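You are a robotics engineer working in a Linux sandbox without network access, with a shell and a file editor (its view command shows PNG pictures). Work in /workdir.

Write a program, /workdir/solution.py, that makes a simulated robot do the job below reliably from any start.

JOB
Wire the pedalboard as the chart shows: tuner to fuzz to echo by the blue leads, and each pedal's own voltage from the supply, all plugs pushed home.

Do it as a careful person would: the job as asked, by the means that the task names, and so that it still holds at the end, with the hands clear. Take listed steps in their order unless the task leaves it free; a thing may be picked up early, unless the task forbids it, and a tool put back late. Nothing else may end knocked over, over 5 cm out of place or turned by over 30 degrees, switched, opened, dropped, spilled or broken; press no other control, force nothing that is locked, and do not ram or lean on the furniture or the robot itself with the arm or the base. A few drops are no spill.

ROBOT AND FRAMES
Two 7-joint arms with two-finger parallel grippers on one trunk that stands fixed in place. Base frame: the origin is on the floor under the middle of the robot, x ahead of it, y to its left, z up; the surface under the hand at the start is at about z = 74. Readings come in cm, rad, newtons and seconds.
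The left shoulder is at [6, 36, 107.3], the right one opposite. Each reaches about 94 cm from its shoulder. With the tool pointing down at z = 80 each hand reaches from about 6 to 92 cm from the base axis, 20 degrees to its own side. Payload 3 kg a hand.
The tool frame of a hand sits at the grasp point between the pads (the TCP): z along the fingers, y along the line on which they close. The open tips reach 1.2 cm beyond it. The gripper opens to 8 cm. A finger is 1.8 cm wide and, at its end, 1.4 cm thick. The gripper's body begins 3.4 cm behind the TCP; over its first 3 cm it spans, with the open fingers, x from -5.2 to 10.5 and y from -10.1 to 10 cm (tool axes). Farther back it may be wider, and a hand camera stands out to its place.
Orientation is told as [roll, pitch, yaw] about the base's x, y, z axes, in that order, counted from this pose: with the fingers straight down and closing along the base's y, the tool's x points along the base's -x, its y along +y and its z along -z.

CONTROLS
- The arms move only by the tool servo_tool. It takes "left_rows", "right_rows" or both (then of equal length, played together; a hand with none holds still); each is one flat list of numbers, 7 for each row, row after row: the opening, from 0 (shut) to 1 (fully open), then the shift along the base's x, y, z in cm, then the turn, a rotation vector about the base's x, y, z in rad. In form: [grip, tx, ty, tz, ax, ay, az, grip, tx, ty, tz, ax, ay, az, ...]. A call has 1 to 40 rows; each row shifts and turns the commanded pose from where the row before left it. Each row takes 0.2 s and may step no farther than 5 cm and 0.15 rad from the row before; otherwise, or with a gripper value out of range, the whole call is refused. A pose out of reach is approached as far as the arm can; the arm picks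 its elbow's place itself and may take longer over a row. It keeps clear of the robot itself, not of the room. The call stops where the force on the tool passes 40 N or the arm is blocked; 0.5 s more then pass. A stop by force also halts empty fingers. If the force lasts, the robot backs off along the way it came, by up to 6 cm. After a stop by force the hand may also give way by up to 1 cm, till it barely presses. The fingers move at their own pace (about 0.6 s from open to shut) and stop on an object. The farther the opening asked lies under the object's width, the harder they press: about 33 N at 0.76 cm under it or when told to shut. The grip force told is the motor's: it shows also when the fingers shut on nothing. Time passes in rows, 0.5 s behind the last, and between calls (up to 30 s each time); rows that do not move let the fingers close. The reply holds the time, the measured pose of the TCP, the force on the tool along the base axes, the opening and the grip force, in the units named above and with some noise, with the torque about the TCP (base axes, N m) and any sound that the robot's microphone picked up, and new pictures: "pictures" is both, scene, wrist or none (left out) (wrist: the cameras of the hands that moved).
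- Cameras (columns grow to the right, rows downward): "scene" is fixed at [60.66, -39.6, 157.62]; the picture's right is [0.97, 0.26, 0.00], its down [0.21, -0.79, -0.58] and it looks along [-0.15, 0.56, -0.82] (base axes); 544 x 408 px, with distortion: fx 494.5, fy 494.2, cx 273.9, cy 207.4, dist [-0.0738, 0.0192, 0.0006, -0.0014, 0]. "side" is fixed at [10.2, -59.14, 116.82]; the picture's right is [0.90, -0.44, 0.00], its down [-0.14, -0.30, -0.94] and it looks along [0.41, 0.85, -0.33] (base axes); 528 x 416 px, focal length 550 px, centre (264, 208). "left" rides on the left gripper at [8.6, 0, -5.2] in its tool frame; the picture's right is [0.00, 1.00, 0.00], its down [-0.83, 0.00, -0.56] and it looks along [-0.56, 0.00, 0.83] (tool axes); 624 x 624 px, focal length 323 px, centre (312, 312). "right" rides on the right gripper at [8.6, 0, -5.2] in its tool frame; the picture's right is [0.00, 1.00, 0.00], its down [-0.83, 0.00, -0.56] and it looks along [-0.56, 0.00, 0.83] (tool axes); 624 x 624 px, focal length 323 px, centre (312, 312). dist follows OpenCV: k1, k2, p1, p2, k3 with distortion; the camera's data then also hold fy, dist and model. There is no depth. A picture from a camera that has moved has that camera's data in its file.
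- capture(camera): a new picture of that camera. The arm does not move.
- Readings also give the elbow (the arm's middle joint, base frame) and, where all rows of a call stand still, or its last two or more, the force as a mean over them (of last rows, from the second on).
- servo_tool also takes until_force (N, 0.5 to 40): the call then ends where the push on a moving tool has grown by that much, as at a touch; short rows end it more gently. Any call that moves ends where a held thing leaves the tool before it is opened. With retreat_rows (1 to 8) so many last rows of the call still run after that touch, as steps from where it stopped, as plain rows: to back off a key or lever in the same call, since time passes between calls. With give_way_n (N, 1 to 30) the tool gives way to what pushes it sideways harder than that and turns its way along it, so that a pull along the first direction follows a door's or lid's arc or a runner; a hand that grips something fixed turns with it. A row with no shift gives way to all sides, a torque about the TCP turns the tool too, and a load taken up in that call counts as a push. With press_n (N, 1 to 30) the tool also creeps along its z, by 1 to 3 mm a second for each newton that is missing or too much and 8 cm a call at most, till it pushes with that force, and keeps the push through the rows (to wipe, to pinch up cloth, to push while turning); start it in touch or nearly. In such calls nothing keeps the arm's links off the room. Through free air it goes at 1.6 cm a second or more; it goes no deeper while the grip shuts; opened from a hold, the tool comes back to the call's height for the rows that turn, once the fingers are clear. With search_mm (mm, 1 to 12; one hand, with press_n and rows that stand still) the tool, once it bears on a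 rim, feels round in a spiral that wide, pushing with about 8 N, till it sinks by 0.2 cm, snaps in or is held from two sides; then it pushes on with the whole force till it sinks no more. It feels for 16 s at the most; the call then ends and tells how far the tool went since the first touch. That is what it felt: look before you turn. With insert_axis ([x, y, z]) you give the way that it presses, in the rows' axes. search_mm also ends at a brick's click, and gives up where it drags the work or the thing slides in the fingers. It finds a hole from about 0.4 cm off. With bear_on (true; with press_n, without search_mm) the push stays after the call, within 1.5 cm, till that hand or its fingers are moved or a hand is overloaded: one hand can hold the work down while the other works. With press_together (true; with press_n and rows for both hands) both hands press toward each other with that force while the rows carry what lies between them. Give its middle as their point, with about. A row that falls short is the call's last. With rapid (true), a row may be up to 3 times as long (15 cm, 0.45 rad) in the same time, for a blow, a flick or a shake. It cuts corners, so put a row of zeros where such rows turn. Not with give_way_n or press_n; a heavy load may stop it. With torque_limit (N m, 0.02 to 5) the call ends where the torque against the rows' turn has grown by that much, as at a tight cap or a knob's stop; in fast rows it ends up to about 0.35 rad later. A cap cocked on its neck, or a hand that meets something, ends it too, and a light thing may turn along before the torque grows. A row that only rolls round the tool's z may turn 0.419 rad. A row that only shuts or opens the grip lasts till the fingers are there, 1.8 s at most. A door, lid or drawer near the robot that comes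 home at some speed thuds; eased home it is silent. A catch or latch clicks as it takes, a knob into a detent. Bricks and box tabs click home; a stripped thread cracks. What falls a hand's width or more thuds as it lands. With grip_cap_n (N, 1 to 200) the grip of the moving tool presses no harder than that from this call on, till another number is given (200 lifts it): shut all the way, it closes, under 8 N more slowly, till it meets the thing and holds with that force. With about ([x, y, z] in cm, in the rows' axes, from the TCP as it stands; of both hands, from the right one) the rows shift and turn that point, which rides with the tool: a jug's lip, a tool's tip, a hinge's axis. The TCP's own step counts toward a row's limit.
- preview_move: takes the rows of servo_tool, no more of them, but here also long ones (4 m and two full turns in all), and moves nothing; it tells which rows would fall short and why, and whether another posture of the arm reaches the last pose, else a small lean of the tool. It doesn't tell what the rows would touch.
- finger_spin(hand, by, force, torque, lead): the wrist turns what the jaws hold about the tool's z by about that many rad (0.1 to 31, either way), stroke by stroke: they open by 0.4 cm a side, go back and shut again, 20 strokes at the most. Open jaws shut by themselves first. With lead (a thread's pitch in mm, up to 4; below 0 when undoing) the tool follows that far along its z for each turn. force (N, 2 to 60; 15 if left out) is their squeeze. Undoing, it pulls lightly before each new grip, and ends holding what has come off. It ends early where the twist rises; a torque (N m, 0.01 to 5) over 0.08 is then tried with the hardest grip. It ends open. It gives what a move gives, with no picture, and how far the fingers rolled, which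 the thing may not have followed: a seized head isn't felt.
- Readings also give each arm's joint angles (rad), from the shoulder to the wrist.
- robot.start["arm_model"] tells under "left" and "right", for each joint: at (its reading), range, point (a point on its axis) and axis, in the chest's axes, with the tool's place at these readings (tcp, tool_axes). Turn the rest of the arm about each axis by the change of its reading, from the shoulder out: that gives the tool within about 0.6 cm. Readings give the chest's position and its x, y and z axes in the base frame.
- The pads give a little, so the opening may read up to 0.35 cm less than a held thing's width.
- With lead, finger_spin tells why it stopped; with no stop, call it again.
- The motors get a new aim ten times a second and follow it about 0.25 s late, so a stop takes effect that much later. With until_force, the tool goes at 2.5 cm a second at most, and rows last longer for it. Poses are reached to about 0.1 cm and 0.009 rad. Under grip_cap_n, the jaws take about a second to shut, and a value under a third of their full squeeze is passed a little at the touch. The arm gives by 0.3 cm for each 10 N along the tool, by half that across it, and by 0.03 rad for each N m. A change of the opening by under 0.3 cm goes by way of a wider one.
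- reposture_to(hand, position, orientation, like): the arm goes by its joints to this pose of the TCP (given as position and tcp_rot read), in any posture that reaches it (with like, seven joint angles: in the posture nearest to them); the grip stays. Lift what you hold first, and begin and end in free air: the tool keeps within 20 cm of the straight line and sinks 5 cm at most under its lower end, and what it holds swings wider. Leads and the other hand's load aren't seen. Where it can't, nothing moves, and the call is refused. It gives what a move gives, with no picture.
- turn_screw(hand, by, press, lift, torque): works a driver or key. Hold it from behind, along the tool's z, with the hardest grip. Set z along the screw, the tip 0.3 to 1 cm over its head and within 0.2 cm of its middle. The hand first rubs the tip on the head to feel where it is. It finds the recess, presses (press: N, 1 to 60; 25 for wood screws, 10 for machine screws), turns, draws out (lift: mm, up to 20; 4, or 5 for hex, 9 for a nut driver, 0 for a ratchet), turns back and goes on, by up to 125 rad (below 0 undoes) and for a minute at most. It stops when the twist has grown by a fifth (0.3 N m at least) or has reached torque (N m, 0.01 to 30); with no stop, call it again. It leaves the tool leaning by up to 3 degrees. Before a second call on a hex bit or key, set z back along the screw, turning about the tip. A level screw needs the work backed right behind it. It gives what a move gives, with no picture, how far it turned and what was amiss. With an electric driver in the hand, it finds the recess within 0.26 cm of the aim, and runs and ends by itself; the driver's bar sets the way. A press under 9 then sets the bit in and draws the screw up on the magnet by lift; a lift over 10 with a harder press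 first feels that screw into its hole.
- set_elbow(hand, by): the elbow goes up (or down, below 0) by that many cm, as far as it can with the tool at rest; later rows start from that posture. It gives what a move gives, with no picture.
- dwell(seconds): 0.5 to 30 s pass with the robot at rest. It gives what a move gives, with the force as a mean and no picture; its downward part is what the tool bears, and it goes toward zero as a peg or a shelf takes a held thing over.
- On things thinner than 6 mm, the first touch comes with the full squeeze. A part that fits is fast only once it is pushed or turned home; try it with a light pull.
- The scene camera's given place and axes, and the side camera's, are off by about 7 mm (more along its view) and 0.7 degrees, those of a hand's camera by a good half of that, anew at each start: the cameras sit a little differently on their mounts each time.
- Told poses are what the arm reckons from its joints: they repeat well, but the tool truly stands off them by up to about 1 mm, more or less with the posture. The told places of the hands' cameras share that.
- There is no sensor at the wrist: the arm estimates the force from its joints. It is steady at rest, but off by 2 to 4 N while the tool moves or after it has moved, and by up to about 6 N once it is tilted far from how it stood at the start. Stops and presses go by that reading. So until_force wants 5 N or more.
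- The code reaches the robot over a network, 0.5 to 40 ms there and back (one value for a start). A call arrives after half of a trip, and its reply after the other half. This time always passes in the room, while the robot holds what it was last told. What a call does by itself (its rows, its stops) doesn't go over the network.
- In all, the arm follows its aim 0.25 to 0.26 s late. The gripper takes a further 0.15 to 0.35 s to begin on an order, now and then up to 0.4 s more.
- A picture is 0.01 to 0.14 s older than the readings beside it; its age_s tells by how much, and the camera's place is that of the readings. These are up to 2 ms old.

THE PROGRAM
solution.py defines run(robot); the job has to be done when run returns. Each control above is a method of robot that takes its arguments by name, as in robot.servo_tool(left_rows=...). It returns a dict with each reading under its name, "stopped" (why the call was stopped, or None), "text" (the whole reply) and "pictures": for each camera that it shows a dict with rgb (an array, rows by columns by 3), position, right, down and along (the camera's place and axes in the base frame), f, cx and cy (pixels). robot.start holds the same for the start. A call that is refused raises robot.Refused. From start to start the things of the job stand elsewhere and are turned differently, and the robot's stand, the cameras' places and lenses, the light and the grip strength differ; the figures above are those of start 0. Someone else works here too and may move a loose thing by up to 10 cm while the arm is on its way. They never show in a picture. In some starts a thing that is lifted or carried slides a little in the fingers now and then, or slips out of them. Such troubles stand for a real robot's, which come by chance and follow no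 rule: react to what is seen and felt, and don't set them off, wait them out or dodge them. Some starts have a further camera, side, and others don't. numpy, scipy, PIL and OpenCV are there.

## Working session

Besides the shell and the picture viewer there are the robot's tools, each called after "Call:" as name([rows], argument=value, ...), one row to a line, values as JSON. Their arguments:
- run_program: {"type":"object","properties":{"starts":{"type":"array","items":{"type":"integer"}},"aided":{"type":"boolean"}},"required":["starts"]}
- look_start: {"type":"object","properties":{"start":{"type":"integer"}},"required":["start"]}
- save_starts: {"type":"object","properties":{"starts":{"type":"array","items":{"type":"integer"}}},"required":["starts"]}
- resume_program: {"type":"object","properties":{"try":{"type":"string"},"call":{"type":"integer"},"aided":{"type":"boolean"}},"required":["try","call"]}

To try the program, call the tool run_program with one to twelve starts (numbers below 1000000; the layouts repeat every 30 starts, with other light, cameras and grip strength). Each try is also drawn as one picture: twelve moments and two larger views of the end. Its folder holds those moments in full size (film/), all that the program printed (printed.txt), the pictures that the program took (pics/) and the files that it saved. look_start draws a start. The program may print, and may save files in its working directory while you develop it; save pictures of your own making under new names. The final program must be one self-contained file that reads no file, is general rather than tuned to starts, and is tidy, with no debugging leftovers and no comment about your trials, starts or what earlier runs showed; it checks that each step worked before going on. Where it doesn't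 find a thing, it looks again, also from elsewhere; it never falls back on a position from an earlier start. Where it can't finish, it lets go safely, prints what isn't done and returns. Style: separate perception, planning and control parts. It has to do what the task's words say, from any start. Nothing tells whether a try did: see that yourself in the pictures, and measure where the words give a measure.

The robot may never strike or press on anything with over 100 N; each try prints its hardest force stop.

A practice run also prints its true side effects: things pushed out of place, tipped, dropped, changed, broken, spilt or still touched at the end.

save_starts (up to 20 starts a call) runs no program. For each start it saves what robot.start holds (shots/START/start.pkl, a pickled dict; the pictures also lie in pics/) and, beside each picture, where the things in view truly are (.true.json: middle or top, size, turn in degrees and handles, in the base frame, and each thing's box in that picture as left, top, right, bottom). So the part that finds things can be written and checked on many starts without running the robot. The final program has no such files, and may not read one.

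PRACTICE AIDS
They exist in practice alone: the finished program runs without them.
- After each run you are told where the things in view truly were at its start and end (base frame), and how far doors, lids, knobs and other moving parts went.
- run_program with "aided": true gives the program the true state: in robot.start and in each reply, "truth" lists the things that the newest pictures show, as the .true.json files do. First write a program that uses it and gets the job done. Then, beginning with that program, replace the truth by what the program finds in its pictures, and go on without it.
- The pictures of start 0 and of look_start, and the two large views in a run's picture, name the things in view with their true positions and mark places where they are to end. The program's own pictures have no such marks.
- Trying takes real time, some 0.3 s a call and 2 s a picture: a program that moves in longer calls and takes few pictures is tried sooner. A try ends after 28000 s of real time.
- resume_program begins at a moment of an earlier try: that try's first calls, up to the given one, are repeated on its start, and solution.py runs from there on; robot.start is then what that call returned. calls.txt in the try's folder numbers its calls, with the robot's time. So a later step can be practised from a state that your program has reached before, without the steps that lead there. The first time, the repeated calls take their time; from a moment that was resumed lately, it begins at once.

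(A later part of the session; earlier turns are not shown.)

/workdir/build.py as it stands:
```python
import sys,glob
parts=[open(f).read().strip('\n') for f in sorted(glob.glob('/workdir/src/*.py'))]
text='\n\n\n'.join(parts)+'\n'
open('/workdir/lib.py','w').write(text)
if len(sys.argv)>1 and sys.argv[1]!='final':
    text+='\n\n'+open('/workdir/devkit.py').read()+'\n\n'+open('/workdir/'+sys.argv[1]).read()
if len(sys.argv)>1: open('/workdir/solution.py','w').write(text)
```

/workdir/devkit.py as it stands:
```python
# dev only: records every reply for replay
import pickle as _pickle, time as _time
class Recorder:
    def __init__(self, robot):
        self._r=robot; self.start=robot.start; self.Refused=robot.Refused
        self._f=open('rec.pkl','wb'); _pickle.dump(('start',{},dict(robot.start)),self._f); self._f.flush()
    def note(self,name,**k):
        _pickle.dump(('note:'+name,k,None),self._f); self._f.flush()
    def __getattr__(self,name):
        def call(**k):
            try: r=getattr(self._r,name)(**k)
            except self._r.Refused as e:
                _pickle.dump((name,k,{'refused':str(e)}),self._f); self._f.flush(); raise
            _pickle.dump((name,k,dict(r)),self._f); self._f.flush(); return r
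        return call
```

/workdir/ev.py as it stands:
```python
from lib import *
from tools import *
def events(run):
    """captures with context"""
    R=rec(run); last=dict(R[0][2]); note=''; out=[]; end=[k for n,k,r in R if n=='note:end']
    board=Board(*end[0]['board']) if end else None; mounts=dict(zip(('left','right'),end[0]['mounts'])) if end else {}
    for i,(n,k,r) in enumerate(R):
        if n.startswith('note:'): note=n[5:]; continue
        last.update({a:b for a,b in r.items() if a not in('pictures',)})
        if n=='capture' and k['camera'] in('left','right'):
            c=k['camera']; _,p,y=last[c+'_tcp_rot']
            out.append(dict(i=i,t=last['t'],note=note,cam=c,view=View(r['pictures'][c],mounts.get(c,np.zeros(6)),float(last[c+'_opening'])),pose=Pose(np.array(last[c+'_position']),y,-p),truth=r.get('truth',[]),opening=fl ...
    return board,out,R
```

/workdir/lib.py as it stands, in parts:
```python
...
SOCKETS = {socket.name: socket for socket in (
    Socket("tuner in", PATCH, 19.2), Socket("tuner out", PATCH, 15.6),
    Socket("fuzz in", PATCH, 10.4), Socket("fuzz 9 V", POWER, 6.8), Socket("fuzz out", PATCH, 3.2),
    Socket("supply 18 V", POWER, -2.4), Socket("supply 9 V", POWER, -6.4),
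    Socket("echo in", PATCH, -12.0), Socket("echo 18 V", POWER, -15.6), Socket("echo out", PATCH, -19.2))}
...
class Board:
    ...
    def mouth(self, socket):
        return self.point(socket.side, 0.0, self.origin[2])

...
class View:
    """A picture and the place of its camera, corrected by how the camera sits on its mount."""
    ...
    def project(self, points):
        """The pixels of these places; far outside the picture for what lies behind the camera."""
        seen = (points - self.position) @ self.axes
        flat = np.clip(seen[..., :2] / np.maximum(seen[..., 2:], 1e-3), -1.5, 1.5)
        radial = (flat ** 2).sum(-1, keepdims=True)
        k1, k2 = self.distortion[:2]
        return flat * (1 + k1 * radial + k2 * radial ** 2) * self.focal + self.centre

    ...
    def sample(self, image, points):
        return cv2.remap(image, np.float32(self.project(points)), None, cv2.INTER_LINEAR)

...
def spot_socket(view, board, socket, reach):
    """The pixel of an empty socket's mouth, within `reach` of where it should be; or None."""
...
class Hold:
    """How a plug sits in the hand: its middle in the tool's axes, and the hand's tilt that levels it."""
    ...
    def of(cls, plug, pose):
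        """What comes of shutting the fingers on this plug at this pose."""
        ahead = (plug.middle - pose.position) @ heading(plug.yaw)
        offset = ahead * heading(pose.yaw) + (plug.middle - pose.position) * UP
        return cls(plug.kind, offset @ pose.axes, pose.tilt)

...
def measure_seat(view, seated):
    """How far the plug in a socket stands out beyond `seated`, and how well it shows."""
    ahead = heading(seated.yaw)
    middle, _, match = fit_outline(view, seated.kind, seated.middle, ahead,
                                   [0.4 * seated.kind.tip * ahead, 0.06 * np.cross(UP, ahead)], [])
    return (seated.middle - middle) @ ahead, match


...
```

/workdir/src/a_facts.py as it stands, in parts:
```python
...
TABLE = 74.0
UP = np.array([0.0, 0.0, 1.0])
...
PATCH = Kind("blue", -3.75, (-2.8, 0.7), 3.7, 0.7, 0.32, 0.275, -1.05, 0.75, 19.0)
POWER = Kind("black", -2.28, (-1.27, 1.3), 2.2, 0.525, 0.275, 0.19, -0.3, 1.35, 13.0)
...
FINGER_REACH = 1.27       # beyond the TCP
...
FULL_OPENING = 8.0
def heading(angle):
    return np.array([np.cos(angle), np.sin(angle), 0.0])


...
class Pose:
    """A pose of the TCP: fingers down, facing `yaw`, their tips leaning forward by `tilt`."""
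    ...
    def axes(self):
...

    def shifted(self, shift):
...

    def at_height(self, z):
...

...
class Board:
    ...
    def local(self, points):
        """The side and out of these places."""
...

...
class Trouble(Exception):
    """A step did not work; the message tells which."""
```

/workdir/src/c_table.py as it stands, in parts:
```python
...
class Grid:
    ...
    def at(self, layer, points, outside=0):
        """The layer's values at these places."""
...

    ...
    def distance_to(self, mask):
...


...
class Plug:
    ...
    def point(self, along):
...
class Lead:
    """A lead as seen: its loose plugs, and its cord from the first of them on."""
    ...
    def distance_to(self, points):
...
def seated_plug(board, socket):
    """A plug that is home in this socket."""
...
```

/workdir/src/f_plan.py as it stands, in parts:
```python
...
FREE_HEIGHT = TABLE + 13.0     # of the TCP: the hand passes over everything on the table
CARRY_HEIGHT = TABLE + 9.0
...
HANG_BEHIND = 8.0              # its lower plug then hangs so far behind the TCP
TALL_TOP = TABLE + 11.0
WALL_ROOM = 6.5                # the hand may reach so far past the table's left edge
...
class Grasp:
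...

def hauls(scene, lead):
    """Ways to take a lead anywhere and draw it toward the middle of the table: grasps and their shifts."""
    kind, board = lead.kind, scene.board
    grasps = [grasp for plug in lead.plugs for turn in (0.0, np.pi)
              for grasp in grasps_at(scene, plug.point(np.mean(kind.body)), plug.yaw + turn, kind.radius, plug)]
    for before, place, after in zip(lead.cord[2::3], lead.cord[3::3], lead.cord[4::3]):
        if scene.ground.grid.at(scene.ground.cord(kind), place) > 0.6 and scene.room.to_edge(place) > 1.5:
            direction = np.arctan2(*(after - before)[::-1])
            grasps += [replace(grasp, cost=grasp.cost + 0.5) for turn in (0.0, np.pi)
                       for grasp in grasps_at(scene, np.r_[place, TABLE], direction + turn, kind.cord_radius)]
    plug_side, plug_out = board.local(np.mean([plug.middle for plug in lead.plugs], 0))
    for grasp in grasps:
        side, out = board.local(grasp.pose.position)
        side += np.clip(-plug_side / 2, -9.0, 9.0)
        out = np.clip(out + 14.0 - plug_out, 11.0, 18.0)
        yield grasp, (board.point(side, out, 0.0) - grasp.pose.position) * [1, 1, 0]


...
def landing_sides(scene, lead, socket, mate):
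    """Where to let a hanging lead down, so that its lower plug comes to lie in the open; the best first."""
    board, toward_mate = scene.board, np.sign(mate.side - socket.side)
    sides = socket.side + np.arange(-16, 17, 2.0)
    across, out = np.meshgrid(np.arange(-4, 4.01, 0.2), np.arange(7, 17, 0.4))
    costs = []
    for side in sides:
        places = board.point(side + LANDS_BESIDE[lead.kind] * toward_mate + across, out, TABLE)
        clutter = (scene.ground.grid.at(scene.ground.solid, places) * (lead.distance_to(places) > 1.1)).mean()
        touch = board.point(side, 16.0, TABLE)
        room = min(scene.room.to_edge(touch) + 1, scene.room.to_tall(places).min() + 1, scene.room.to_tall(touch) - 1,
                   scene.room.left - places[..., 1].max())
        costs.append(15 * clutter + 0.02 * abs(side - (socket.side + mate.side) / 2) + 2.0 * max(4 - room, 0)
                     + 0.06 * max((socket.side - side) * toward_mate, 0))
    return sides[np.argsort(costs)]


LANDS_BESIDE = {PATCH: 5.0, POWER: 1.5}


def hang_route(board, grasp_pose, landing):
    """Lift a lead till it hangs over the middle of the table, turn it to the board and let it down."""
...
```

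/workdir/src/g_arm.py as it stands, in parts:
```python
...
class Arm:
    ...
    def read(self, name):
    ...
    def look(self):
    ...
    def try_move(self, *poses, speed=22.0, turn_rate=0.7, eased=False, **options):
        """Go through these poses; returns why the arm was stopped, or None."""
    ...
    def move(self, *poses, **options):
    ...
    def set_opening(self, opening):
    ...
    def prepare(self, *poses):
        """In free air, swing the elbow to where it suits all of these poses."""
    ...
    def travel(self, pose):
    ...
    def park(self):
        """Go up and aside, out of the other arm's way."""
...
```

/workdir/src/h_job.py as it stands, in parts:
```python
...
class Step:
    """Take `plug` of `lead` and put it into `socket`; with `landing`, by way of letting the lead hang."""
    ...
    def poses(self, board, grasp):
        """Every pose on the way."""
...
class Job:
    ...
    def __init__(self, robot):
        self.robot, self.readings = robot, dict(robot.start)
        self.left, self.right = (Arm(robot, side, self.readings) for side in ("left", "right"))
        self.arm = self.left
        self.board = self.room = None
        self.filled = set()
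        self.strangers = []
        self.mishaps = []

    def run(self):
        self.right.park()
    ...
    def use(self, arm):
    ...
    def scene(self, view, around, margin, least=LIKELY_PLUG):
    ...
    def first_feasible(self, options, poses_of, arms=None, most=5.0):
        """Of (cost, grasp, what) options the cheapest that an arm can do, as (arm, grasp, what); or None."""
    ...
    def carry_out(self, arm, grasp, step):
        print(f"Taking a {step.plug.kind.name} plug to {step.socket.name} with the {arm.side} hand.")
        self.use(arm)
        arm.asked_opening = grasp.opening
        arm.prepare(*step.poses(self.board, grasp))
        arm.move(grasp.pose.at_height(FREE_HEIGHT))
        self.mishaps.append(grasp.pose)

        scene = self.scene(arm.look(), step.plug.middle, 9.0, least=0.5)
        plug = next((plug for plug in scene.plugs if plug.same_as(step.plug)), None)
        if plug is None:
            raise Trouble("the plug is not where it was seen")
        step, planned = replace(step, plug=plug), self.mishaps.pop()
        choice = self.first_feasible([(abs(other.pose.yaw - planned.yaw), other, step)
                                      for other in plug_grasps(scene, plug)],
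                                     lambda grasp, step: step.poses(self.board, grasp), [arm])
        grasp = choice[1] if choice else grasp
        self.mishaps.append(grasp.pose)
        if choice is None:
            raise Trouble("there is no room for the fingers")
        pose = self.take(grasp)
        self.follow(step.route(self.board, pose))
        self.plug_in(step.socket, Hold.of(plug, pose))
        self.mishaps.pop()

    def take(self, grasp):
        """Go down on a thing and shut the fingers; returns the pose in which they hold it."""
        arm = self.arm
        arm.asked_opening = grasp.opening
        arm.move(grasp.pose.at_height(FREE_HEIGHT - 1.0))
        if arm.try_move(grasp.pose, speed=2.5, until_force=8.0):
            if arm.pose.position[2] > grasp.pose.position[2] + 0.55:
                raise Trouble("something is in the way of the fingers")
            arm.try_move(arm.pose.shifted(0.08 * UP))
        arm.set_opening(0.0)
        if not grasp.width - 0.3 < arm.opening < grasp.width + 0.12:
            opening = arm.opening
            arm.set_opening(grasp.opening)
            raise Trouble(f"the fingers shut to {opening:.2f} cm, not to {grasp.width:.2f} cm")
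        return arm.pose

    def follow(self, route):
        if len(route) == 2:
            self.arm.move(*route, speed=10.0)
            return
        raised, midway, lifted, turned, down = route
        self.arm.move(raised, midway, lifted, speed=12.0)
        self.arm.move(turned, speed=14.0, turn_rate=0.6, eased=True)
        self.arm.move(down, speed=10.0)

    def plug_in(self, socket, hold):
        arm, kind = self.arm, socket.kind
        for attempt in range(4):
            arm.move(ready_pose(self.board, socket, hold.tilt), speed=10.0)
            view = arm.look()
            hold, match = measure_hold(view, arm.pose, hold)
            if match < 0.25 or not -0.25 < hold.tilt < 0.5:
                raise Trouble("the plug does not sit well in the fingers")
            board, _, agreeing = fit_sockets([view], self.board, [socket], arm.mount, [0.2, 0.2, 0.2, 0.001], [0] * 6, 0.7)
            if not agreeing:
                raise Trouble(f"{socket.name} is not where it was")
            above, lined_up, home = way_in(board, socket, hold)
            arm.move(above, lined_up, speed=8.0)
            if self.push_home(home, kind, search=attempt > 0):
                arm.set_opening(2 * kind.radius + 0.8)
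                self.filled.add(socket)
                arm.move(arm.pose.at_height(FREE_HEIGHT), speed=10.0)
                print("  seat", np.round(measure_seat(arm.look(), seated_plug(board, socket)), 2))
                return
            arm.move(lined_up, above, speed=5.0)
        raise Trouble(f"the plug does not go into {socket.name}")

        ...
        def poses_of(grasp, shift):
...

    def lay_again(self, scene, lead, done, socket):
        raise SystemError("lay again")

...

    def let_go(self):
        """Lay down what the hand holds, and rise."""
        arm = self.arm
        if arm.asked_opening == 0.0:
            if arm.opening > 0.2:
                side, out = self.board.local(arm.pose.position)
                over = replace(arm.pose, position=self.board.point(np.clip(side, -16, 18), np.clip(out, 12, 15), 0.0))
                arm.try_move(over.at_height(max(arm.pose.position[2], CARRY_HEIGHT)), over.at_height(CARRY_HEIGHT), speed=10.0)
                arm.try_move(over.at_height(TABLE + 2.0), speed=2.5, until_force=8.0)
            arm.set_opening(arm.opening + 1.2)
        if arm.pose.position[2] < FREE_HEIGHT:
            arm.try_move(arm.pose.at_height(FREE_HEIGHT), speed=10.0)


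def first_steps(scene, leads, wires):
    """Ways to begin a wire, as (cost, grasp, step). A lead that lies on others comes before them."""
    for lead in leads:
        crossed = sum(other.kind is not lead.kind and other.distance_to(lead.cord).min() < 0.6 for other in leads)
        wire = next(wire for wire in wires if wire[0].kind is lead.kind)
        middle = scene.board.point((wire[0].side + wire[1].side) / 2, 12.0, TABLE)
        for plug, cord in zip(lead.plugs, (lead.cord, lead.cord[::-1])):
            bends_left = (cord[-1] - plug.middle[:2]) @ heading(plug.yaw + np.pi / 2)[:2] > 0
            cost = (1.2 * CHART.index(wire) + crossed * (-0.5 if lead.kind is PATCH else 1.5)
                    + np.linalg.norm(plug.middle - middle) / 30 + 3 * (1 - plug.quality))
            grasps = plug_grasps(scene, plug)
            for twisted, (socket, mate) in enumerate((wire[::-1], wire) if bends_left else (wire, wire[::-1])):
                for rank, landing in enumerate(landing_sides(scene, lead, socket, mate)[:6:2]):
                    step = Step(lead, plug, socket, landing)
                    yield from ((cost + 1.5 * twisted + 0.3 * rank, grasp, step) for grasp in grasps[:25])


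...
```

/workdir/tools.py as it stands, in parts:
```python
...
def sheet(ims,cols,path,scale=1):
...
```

View /workdir/tmp/a.png

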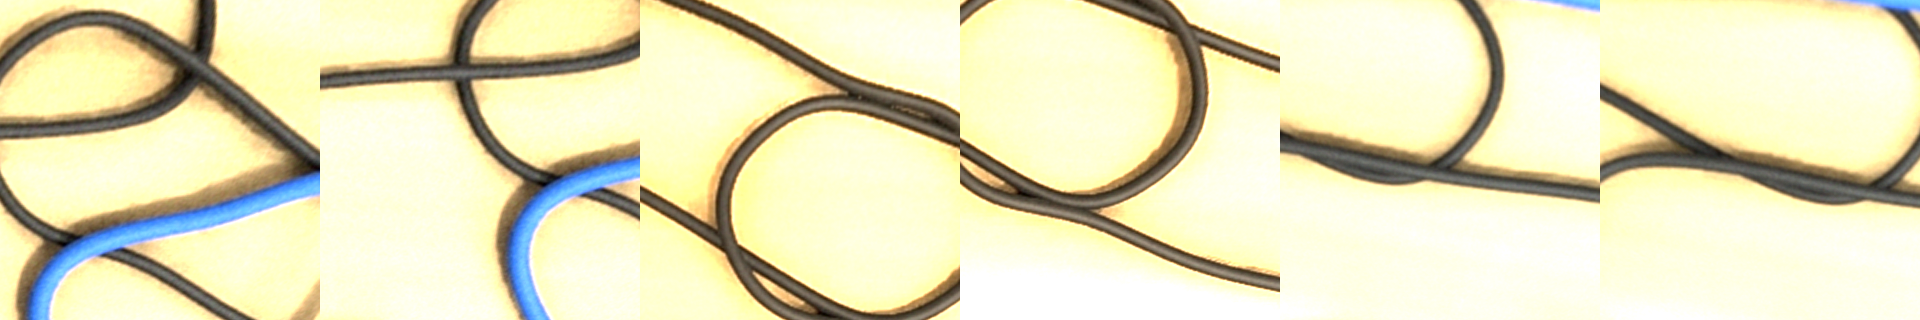

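```bash
cd /workdir
python - <<'EOF'
s=open('src/c_table.py').read()
s+='''

def lies_under(ground, lead, other):
    """Whether the cord of `lead` passes under `other`; with cords of one colour, whether they cross."""
    cord = np.concatenate(np.linspace(lead.cord[:-1], lead.cord[1:], 5))
    crossing = cord[other.distance_to(cord) < 0.45]
    if lead.kind is other.kind or not len(crossing):
        return len(crossing) > 0
    blue = ground.grid.at(ground.blue, crossing)
    return blue.min() < 0.35 if lead.kind is PATCH else np.percentile(blue, 75) > 0.75
'''
open('src/c_table.py','w').write(s)

s=open('src/f_plan.py').read()
s=s.replace('''LANDS_BESIDE = {PATCH: 5.0, POWER: 1.5}


''','').replace("side + LANDS_BESIDE[lead.kind] * toward_mate + across","side + LANDS_BESIDE * toward_mate + across")
s=s.replace('''TALL_TOP =''','''LANDS_BESIDE = 5.0             # and comes to lie so far to the side that the cord bends to
TALL_TOP =''')
s=s.replace('''def hauls(scene, lead):''','''def socket_grasp(plug, tilt):
    """The way to take a plug that sticks in a socket."""
    kind = plug.kind
    pose = Pose(plug.point(kind.hold) + (FINGER_REACH - kind.radius) * UP, plug.yaw, tilt)
    return Grasp(pose, 2 * kind.radius + 0.9, 2 * kind.radius, 3.0 * tilt)


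def hauls(scene, lead):''')
open('src/f_plan.py','w').write(s)

s=open('src/h_job.py').read()
s=s.replace('''        arm.move(grasp.pose.at_height(FREE_HEIGHT - 1.0))
        if arm.try_move(grasp.pose, speed=2.5, until_force=8.0):
''','''        arm.move(grasp.pose.at_height(max(CARRY_HEIGHT - 1.0, grasp.pose.position[2] + 3.0)))
        if arm.try_move(grasp.pose, speed=2.5, eased=True, until_force=8.0):
''')
s=s.replace("arm.try_move(over.at_height(TABLE + 2.0), speed=2.5, until_force=8.0)","arm.try_move(over.at_height(TABLE + 2.0), speed=2.0, eased=True, until_force=7.0)")
s=s.replace('''            view = arm.look()
            hold, match''','''            view = View(arm.look().picture, arm.mount)
            hold, match''')
s=s.replace('''        crossed = sum(other.kind is not lead.kind and other.distance_to(lead.cord).min() < 0.6 for other in leads)
''','''        others = [other for other in leads if other is not lead]
        buried = sum(4.0 * lies_under(scene.ground, lead, other) - 0.5 * lies_under(scene.ground, other, lead)
                     if other.kind is not lead.kind else 0.5 * lies_under(scene.ground, lead, other)
                     for other in others)
''').replace("crossed * (-0.5 if lead.kind is PATCH else 1.5)","buried")
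a=s.index("    def lay_again("); b=s.index("    def let_go(")
s=s[:a]+'''    def lay_again(self, scene, lead, done, mate):
        """Pull a lead's first plug out again and let the lead down anew, as its other plug is out of reach."""
        plug = seated_plug(self.board, done)
        lead = lead or Lead((plug,), plug.middle[None, :2])
        landings = [side for side in landing_sides(scene, lead, done, mate)
                    if all(abs(side - tried) > 3.0 for socket, tried in self.landings if socket is done)]
        choice = self.first_feasible([(0.3 * rank, socket_grasp(plug, tilt), Step(lead, plug, done, landing))
                                      for tilt in (0.0, 0.2) for rank, landing in enumerate(landings)],
                                     lambda grasp, step: step.poses(self.board, grasp))
        if choice is None:
            self.landings.clear()
            raise Trouble(f"the other plug of the lead in {done.name} cannot be taken")
        arm, grasp, step = choice
        print(f"Laying the lead in {done.name} again with the {arm.side} hand.")
        self.approach(arm, grasp, step.poses(self.board, grasp))
        pose = self.take(grasp)
        drawn = pose.shifted(-(plug.kind.tip + 1.0) * heading(pose.yaw))
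        if arm.try_move(drawn, speed=2.5, until_force=30.0):
            arm.set_opening(grasp.opening)
            raise Trouble(f"the plug does not come out of {done.name}")
        self.filled.remove(done)
        self.follow(step, drawn)
        self.plug_in(done, Hold.of(plug, pose))

    def inspect(self):
        """Look at every plug from close by; returns whether all are home."""
        sockets = sorted(self.filled, key=lambda socket: -socket.side)
        self.use(self.left)
        self.arm.asked_opening = FULL_OPENING
        for group in (sockets[:2], sockets[2:5], sockets[5:]):
            side = np.mean([socket.side for socket in group])
            self.arm.travel(Pose(self.board.point(side, 5.0, FREE_HEIGHT), self.board.yaw, 0.2))
            view = self.arm.look()
            print("  seats", [np.round(measure_seat(view, seated_plug(self.board, socket)), 2).tolist() for socket in group])
        self.arm.park()
        return True

'''+s[b:]
s=s.replace('''        self.use(arm)
        arm.asked_opening = grasp.opening
        arm.prepare(*step.poses(self.board, grasp))
        arm.move(grasp.pose.at_height(FREE_HEIGHT))
''','''        self.approach(arm, grasp, step.poses(self.board, grasp))
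''').replace('''        self.use(arm)
        arm.asked_opening = grasp.opening
        arm.prepare(*poses_of(grasp, shift))
        arm.move(grasp.pose.at_height(FREE_HEIGHT))
''','''        self.approach(arm, grasp, poses_of(grasp, shift))
''').replace('''    def take(self, grasp):''','''    def approach(self, arm, grasp, poses):
        self.use(arm)
        arm.asked_opening = grasp.opening
        arm.prepare(*poses)
        arm.move(grasp.pose.at_height(FREE_HEIGHT))

    def take(self, grasp):''').replace("self.follow(step.route(self.board, pose))","self.follow(step, pose)").replace('''    def follow(self, route):
        if len(route) == 2:
            self.arm.move(*route, speed=10.0)
            return
''','''    def follow(self, step, start):
        route = step.route(self.board, start)
        if step.landing is None:
            self.arm.move(*route, speed=12.0)
            return
        self.landings.append((step.socket, step.landing))
''').replace("        self.mishaps = []\n","        self.mishaps = []\n        self.landings = []\n")
open('src/h_job.py','w').write(s)

s=open('devkit.py').read()
s=s.replace("            try: r=getattr(self._r,name)(**k)\n","            t=_time.time()\n            try: r=getattr(self._r,name)(**k)\n").replace("            _pickle.dump((name,k,dict(r))","            self.real[name]=self.real.get(name,0)+_time.time()-t; r=dict(r,real=_time.time()-t)\n            _pickle.dump((name,k,dict(r))").replace("self._r=robot;","self._r=robot; self.real={};")
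open('devkit.py','w').write(s)
EOF
cat > dev.py <<'EOF'
MOST_TROUBLES=3
class _Enough(BaseException): pass
def run(robot):
    import builtins
    robot=Recorder(robot); job=Job(robot); t0=_time.time(); n=[0]
    def log(*a):
        text=' '.join(map(str,a)); robot.note(text)
        for x,y in (('Taking a ',''),(' plug to ','>'),(' with the ',' '),(' hand.',''),('the force on the tool changed by as much as was asked','touch')): text=text.replace(x,y)
        builtins.print('%.0f'%job.readings['t'],text[:110],flush=True)
        n[0]+=text.startswith(('Trouble','Laying','Drawing'))
        if n[0]>MOST_TROUBLES: raise _Enough()
    globals()['print']=log
    try: job.run()
    except _Enough: pass
    finally:
        job.robot.note('end',board=(job.board.origin,job.board.yaw),mounts=(job.left.mount,job.right.mount))
        builtins.print('real %.0f cpu %.0f'%(_time.time()-t0,_time.process_time()),{k:int(v) for k,v in robot.real.items()},len(job.filled))
EOF
python build.py dev.py; python -c "import solution"
```

```text
(no output)
```

Call:
run_program(starts=[1,7], aided=true)

```text
start 1: the program ran to its end; ended at 175 s after 108 calls; force stops 0; side effects: pb power3 a is still touched; pb patch0 is still touched; picture: runs/013_start1/film.png
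truly, at the start (base frame, cm): blue patch lead middle [49.8, 21.6, 74.3]; patch plug middle [48.3, 33.0, 74.7], turned -3.0 degrees; patch plug middle [52.5, 32.8, 74.7], turned -3.0 degrees; blue patch lead middle [66.4, 14.3, 74.4]; patch plug middle [66.4, 2.8, 74.7], turned 170.0 degrees; patch plug middle [62.3, 3.5, 74.7], turned 168.0 degrees; black power lead middle [64.3, 16.1, 74.4]; power plug middle [61.1, 26.3, 74.5], turned 6.0 degrees; power plug middle [65.8, 26.4, 74.6], turned 6.0 degrees; black power lead middle [57.0, 1.2, 74.3]; power plug middle [64.1, -6.4, 74.5], turned -148.0 degrees; power plug middle [60.6, -8.6, 74.5], turned -148.0 degrees; door lever middle [33.9, 55.1, 102.1], turned to -0.0 degrees (shut 0.0, open 40.0); small valve middle [63.4, -18.4, 78.2], turned -30.0 degrees; rectifier valve middle [69.2, -18.4, 79.4], turned -65.0 degrees; fuse middle [57.5, -18.4, 76.0], turned -90.0 degrees
truly, at the end (base frame, cm): blue patch lead middle [59.7, 12.1, 75.8]; patch plug middle [70.2, 20.0, 77.8], turned -90.0 degrees; patch plug middle [70.1, 4.8, 77.7], turned -91.0 degrees; blue patch lead middle [66.5, 14.4, 74.4]; patch plug middle [66.4, 2.9, 74.7], turned 170.0 degrees; patch plug middle [64.1, 3.4, 74.7], turned 179.0 degrees; black power lead middle [64.7, 16.2, 74.4]; power plug middle [63.2, 26.4, 74.6], turned -1.0 degrees; power plug middle [65.8, 26.4, 74.6], turned 6.0 degrees; black power lead middle [57.1, 0.4, 75.0]; power plug middle [61.9, 8.0, 74.7], turned -68.0 degrees; power plug middle [69.4, 1.2, 77.8], turned -91.0 degrees; pedalboard middle [76.9, 16.7, 77.9], turned -91.0 degrees; small valve middle [63.4, -18.4, 78.2], turned -30.0 degrees; fuse middle [57.5, -18.4, 76.0], turned -90.0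 degrees; rectifier valve middle [69.2, -18.4, 79.4], turned -65.0 degrees
truly, parts that move: door lever turns from 0 (shut) to 40 (open) degrees: -0 at the start, -0 to -0 on the way, -0 at the end
18 blue>echo in left
49   push True -0.19 [-3.2 -1.3 -0.4] stopped in row 16 (left hand): touch; the commanded pose now lies on the ro
53   seat [-0.27  0.3 ]
55 blue>fuzz out left
76   push True -0.28 [-1.   0.8 -2.9] stopped in row 16 (left hand): touch; the commanded pose now lies on the ro
79   seat [-0.17  0.3 ]
81 black>echo 18 V left
109   push True -0.12 [-1.2 -0.5 -1.1] stopped in row 8 (left hand): touch; the commanded pose now lies on the row
112   seat [-0.1   0.43]
114 black>supply 18 V left
122 Trouble: something is in the way of the fingers
125 black>supply 18 V left
134 Trouble: something is in the way of the fingers
137 Laying the lead in echo 18 V again left
162   push True -0.15 [-2.2 -0.1  0.8] stopped in row 9 (left hand): touch; the commanded pose now lies on the row
166   seat [-0.25  0.43]
167 black>supply 18 V left
175 Trouble: something is in the way of the fingers
real 523 cpu 12 {'reposture_to': 1, 'servo_tool': 464, 'capture': 45} 3

start 7: the program ran to its end; ended at 254 s after 148 calls; force stops 0; side effects: pb power2 a is still touched; picture: runs/013_start7/film.png
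truly, at the start (base frame, cm): blue patch lead middle [56.7, 15.6, 74.3]; patch plug middle [49.7, 24.8, 74.7], turned 27.0 degrees; patch plug middle [53.4, 26.7, 74.7], turned 27.0 degrees; blue patch lead middle [57.7, 0.9, 74.3]; patch plug middle [63.8, -8.9, 74.7], turned -158.0 degrees; patch plug middle [59.9, -10.4, 74.7], turned -158.0 degrees; black power lead middle [62.9, 20.6, 74.3]; power plug middle [59.6, 30.6, 74.5], turned 7.0 degrees; power plug middle [63.7, 31.1, 74.5], turned 7.0 degrees; black power lead middle [48.5, 0.3, 74.3]; power plug middle [52.3, -9.4, 74.5], turned -170.0 degrees; power plug middle [48.2, -10.1, 74.5], turned -170.0 degrees; door lever middle [33.9, 55.1, 102.1], turned to -0.0 degrees (shut 0.0, open 40.0); fuse middle [57.5, -18.4, 76.0], turned -90.0 degrees; small valve middle [63.4, -18.4, 78.2], turned -30.0 degrees; pilot bulb middle [57.5, -23.6, 76.5], turned -90.0 degrees
truly, at the end (base frame, cm): blue patch lead middle [60.0, 9.0, 76.2]; patch plug middle [70.6, 16.8, 77.8], turned -89.0 degrees; patch plug middle [70.7, 1.7, 77.8], turned -90.0 degrees; blue patch lead middle [57.9, 0.9, 74.3]; patch plug middle [63.8, -8.9, 74.7], turned -159.0 degrees; patch plug middle [60.0, -10.6, 74.7], turned -159.0 degrees; black power lead middle [52.6, 16.1, 75.4]; power plug middle [59.8, 20.5, 79.3], turned -89.0 degrees; power plug middle [64.3, 16.5, 74.6], turned -76.0 degrees; black power lead middle [62.0, 3.7, 76.9]; power plug middle [70.0, 11.3, 77.8], turned -89.0 degrees; power plug middle [70.1, -1.9, 77.8], turned -89.0 degrees; pedalboard middle [77.3, 13.7, 77.9], turned -90.0 degrees; wiring chart middle [91.3, 9.7, 87.7], turned -89.0 degrees; pilot bulb middle [57.5, -23.6, 76.5],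 turned -90.0 degrees; fuse middle [57.5, -18.4, 76.0], turned -90.0 degrees
truly, parts that move: door lever turns from 0 (shut) to 40 (open) degrees: -0 at the start, -0 to -0 on the way, -0 at the end
20 blue>echo in left
52   push True -0.17 [-2.9  2.   1.9] stopped in row 16 (left hand): touch; the commanded pose now lies on the ro
55   seat [-0.29  0.3 ]
58 blue>fuzz out left
79   push True -0.21 [-0.2  0.1 -0.4] stopped in row 16 (left hand): touch; the commanded pose now lies on the ro
83   seat [-0.17  0.35]
84 black>supply 18 V left
113   push False 0.78 [0.3 3.9 0.7] stopped in row 4 (left hand): touch; the commanded pose now lies on the row's 
123   push True -0.1 [-1.5 -0.5  1.3] stopped in row 5 (left hand): it sank and bears again, or is held from two s
127   seat [-0.16  0.42]
131 black>echo 18 V left
139 Trouble: something is in the way of the fingers
142 black>echo 18 V left
161   push True 0.03 [-0.4  1.   1.1] stopped in row 7 (left hand): touch; the commanded pose now lies on the row'
165   seat [-0.07  0.42]
166 black>fuzz 9 V left
196   push True -0.08 [-1.8  2.1  1.7] stopped in row 8 (left hand): touch; the commanded pose now lies on the row
200   seat [-0.26  0.36]
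201 Laying the lead in fuzz 9 V again left
221 Trouble: fuzz 9 V is not where it was
233 black>fuzz 9 V left
254 Trouble: fuzz 9 V is not where it was
real 791 cpu 16 {'reposture_to': 1, 'servo_tool': 720, 'capture': 53} 4
```

```bash
cd /workdir && cat > v.py <<'EOF'
import sys
from ev import *
# v.py run:t1,t2,.. [run:...] ; nearest captures, turned so that the board is on top
ims=[]; scale=0.7; cols=4
for arg in sys.argv[1:]:
    if '=' in arg: exec(arg); continue
    run,ts=arg.split(':'); b,E,R=events(run)
    sel=[]
    for t in ts.split(','):
        if '-' in t: lo,hi=map(float,t.split('-')); sel+=[e for e in E if lo<=e['t']<=hi]
        else: sel.append(min(E,key=lambda e:abs(e['t']-float(t))))
    for e in sel:
        im=np.uint8(255*(e['view'].rgb/255)**0.8)
        for n,k,r in R[e['i']+1:e['i']+6]:   # where the fingers went next
            if n=='capture': break
            if n=='servo_tool' and 'until_force' in k and r[e['cam']+'_position'][2]<78:
                c=e['cam']; _,p,y=r[c+'_tcp_rot']; P=Pose(np.array(r[c+'_position']),y,-p); o=r[c+'_opening']
                for sg in(1,-1):
                    q=P.position+np.array([[x,sg*(o/2+w),1.27] for x,w in((-.9,0),(.9,0),(.9,1.43),(-.9,1.43))])@P.axes.T
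                    cv2.polylines(im,[np.int32(e['view'].project(q))],True,(0,255,0),1)
                break
        im=np.ascontiguousarray(im[::-1,::-1]); cv2.putText(im,'%s t%.0f'%(run[-7:],e['t']),(5,20),0,0.7,(255,255,0),2); ims.append(im)
sheet(ims,cols,'tmp/a.png',scale)
EOF
python v.py 013_start1:113,117,128,170 013_start7:134,201,221,254 scale=0.78
```

```text
(no output)
```

View /workdir/tmp/a.png

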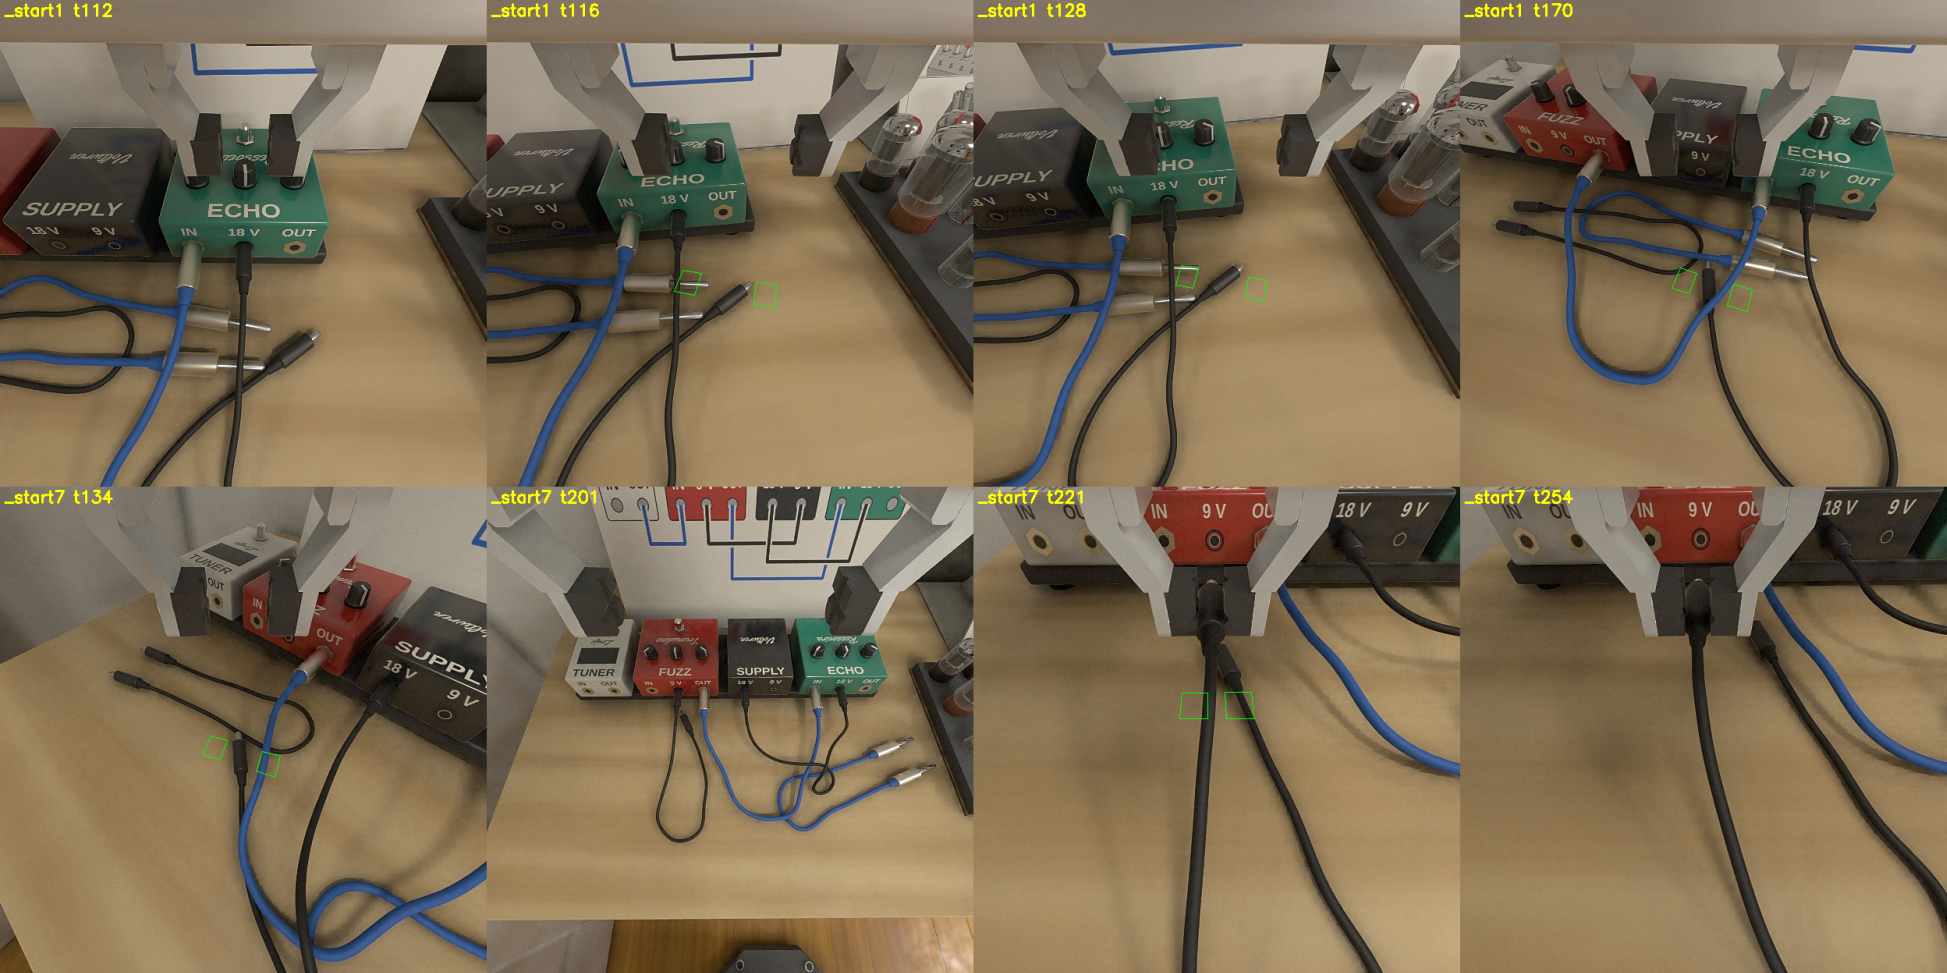

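```bash
cd /workdir && cat > t11.py <<'EOF'
from ev import *
import lib
b,E,R=events('013_start7')
for t in (191,221,254):
    e=min([e for e in E if e['opening']<1.5],key=lambda e:abs(e['t']-t)); v=View(e['view'].picture,[k for n,k,r in R if n=='note:end'][0]['mounts'][0]); s=SOCKETS['fuzz 9 V']
    px=spot_socket(v,b,s,0.7); print(e['t'],px,v.project(b.mouth(s)))
    st=np.arange(-30,31)/25; im=v.sample(v.rgb,b.point(s.side+st,0.0,b.origin[2]+st[:,None]))
    print(im[30,15:46:1,:2].mean(-1).astype(int))
EOF
python t11.py
```

```text
191.6 [314.67306152 558.81150655] [314.04696046 557.95875508]
[26 23 30 45 64 57 81 90 48 28 23 26 23 25 26 26 24 25 24 25 25 24 23 23
 71 98 71 63 54 43 26]
220.7 None [314.66755329 553.3798194 ]
[ 21  29  42  61  62  86  96  30  16  15  20  24  26  27  27  28  29  28
  28  27  24  19  32  71 107  69  64  57  39  30  27]
254.1 None [313.68177974 555.56972505]
[40 30 25 26 47 55 62 85 77 51 13 17 21 25 28 25 23 22 24 25 26 25 22 18
 24 64 83 78 54 57 40]
```

```bash
cd /workdir && cat > t11.py <<'EOF'
from ev import *
acc={}
st=np.arange(-25,26)/25; rho=np.hypot(*np.meshgrid(st,st))
for run in ('012_start1','012_start2','012_start7','013_start1','013_start7'):
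    b,E,R=events(run)
    for e in E:
        if e['opening']>1.5: continue
        v=e['view']; v.opening=None; s=min(SOCKETS.values(),key=lambda s:abs(s.side-b.local(e['pose'].position)[0]))
        px=spot_socket(v,b,s,0.7)
        if px is None: px=v.project(b.mouth(s))
        P=v.project(b.point(s.side+st,0.0,b.origin[2]+st[:,None]))+px-v.project(b.mouth(s))
        acc.setdefault(s.name,[]).append(cv2.remap(v.rgb,np.float32(P),None,cv2.INTER_CUBIC))
ims=[]
for k,v in acc.items():
    m=np.mean(v,0); print(k,len(v),[int(m[abs(rho-r)<0.02][:,:2].mean()) for r in np.arange(0.2,0.7,0.04)]); ims+= [np.uint8(255*(v[-1]/255)**.7)]
sheet(ims,8,'tmp/a.png',5)
EOF
python t11.py
```

```text
echo in 35 [26, 25, 21, 21, 59, 94, 84, 88, 95, 96, 95, 92, 95]
fuzz out 37 [24, 23, 19, 20, 59, 94, 86, 87, 92, 93, 92, 92, 94]
echo 18 V 10 [21, 16, 20, 61, 89, 62, 51, 54, 36, 19, 17, 20, 41]
supply 18 V 9 [19, 14, 15, 56, 85, 41, 16, 18, 19, 17, 17, 17, 20]
fuzz 9 V 3 [22, 22, 31, 60, 84, 72, 62, 57, 43, 29, 26, 31, 48]
```

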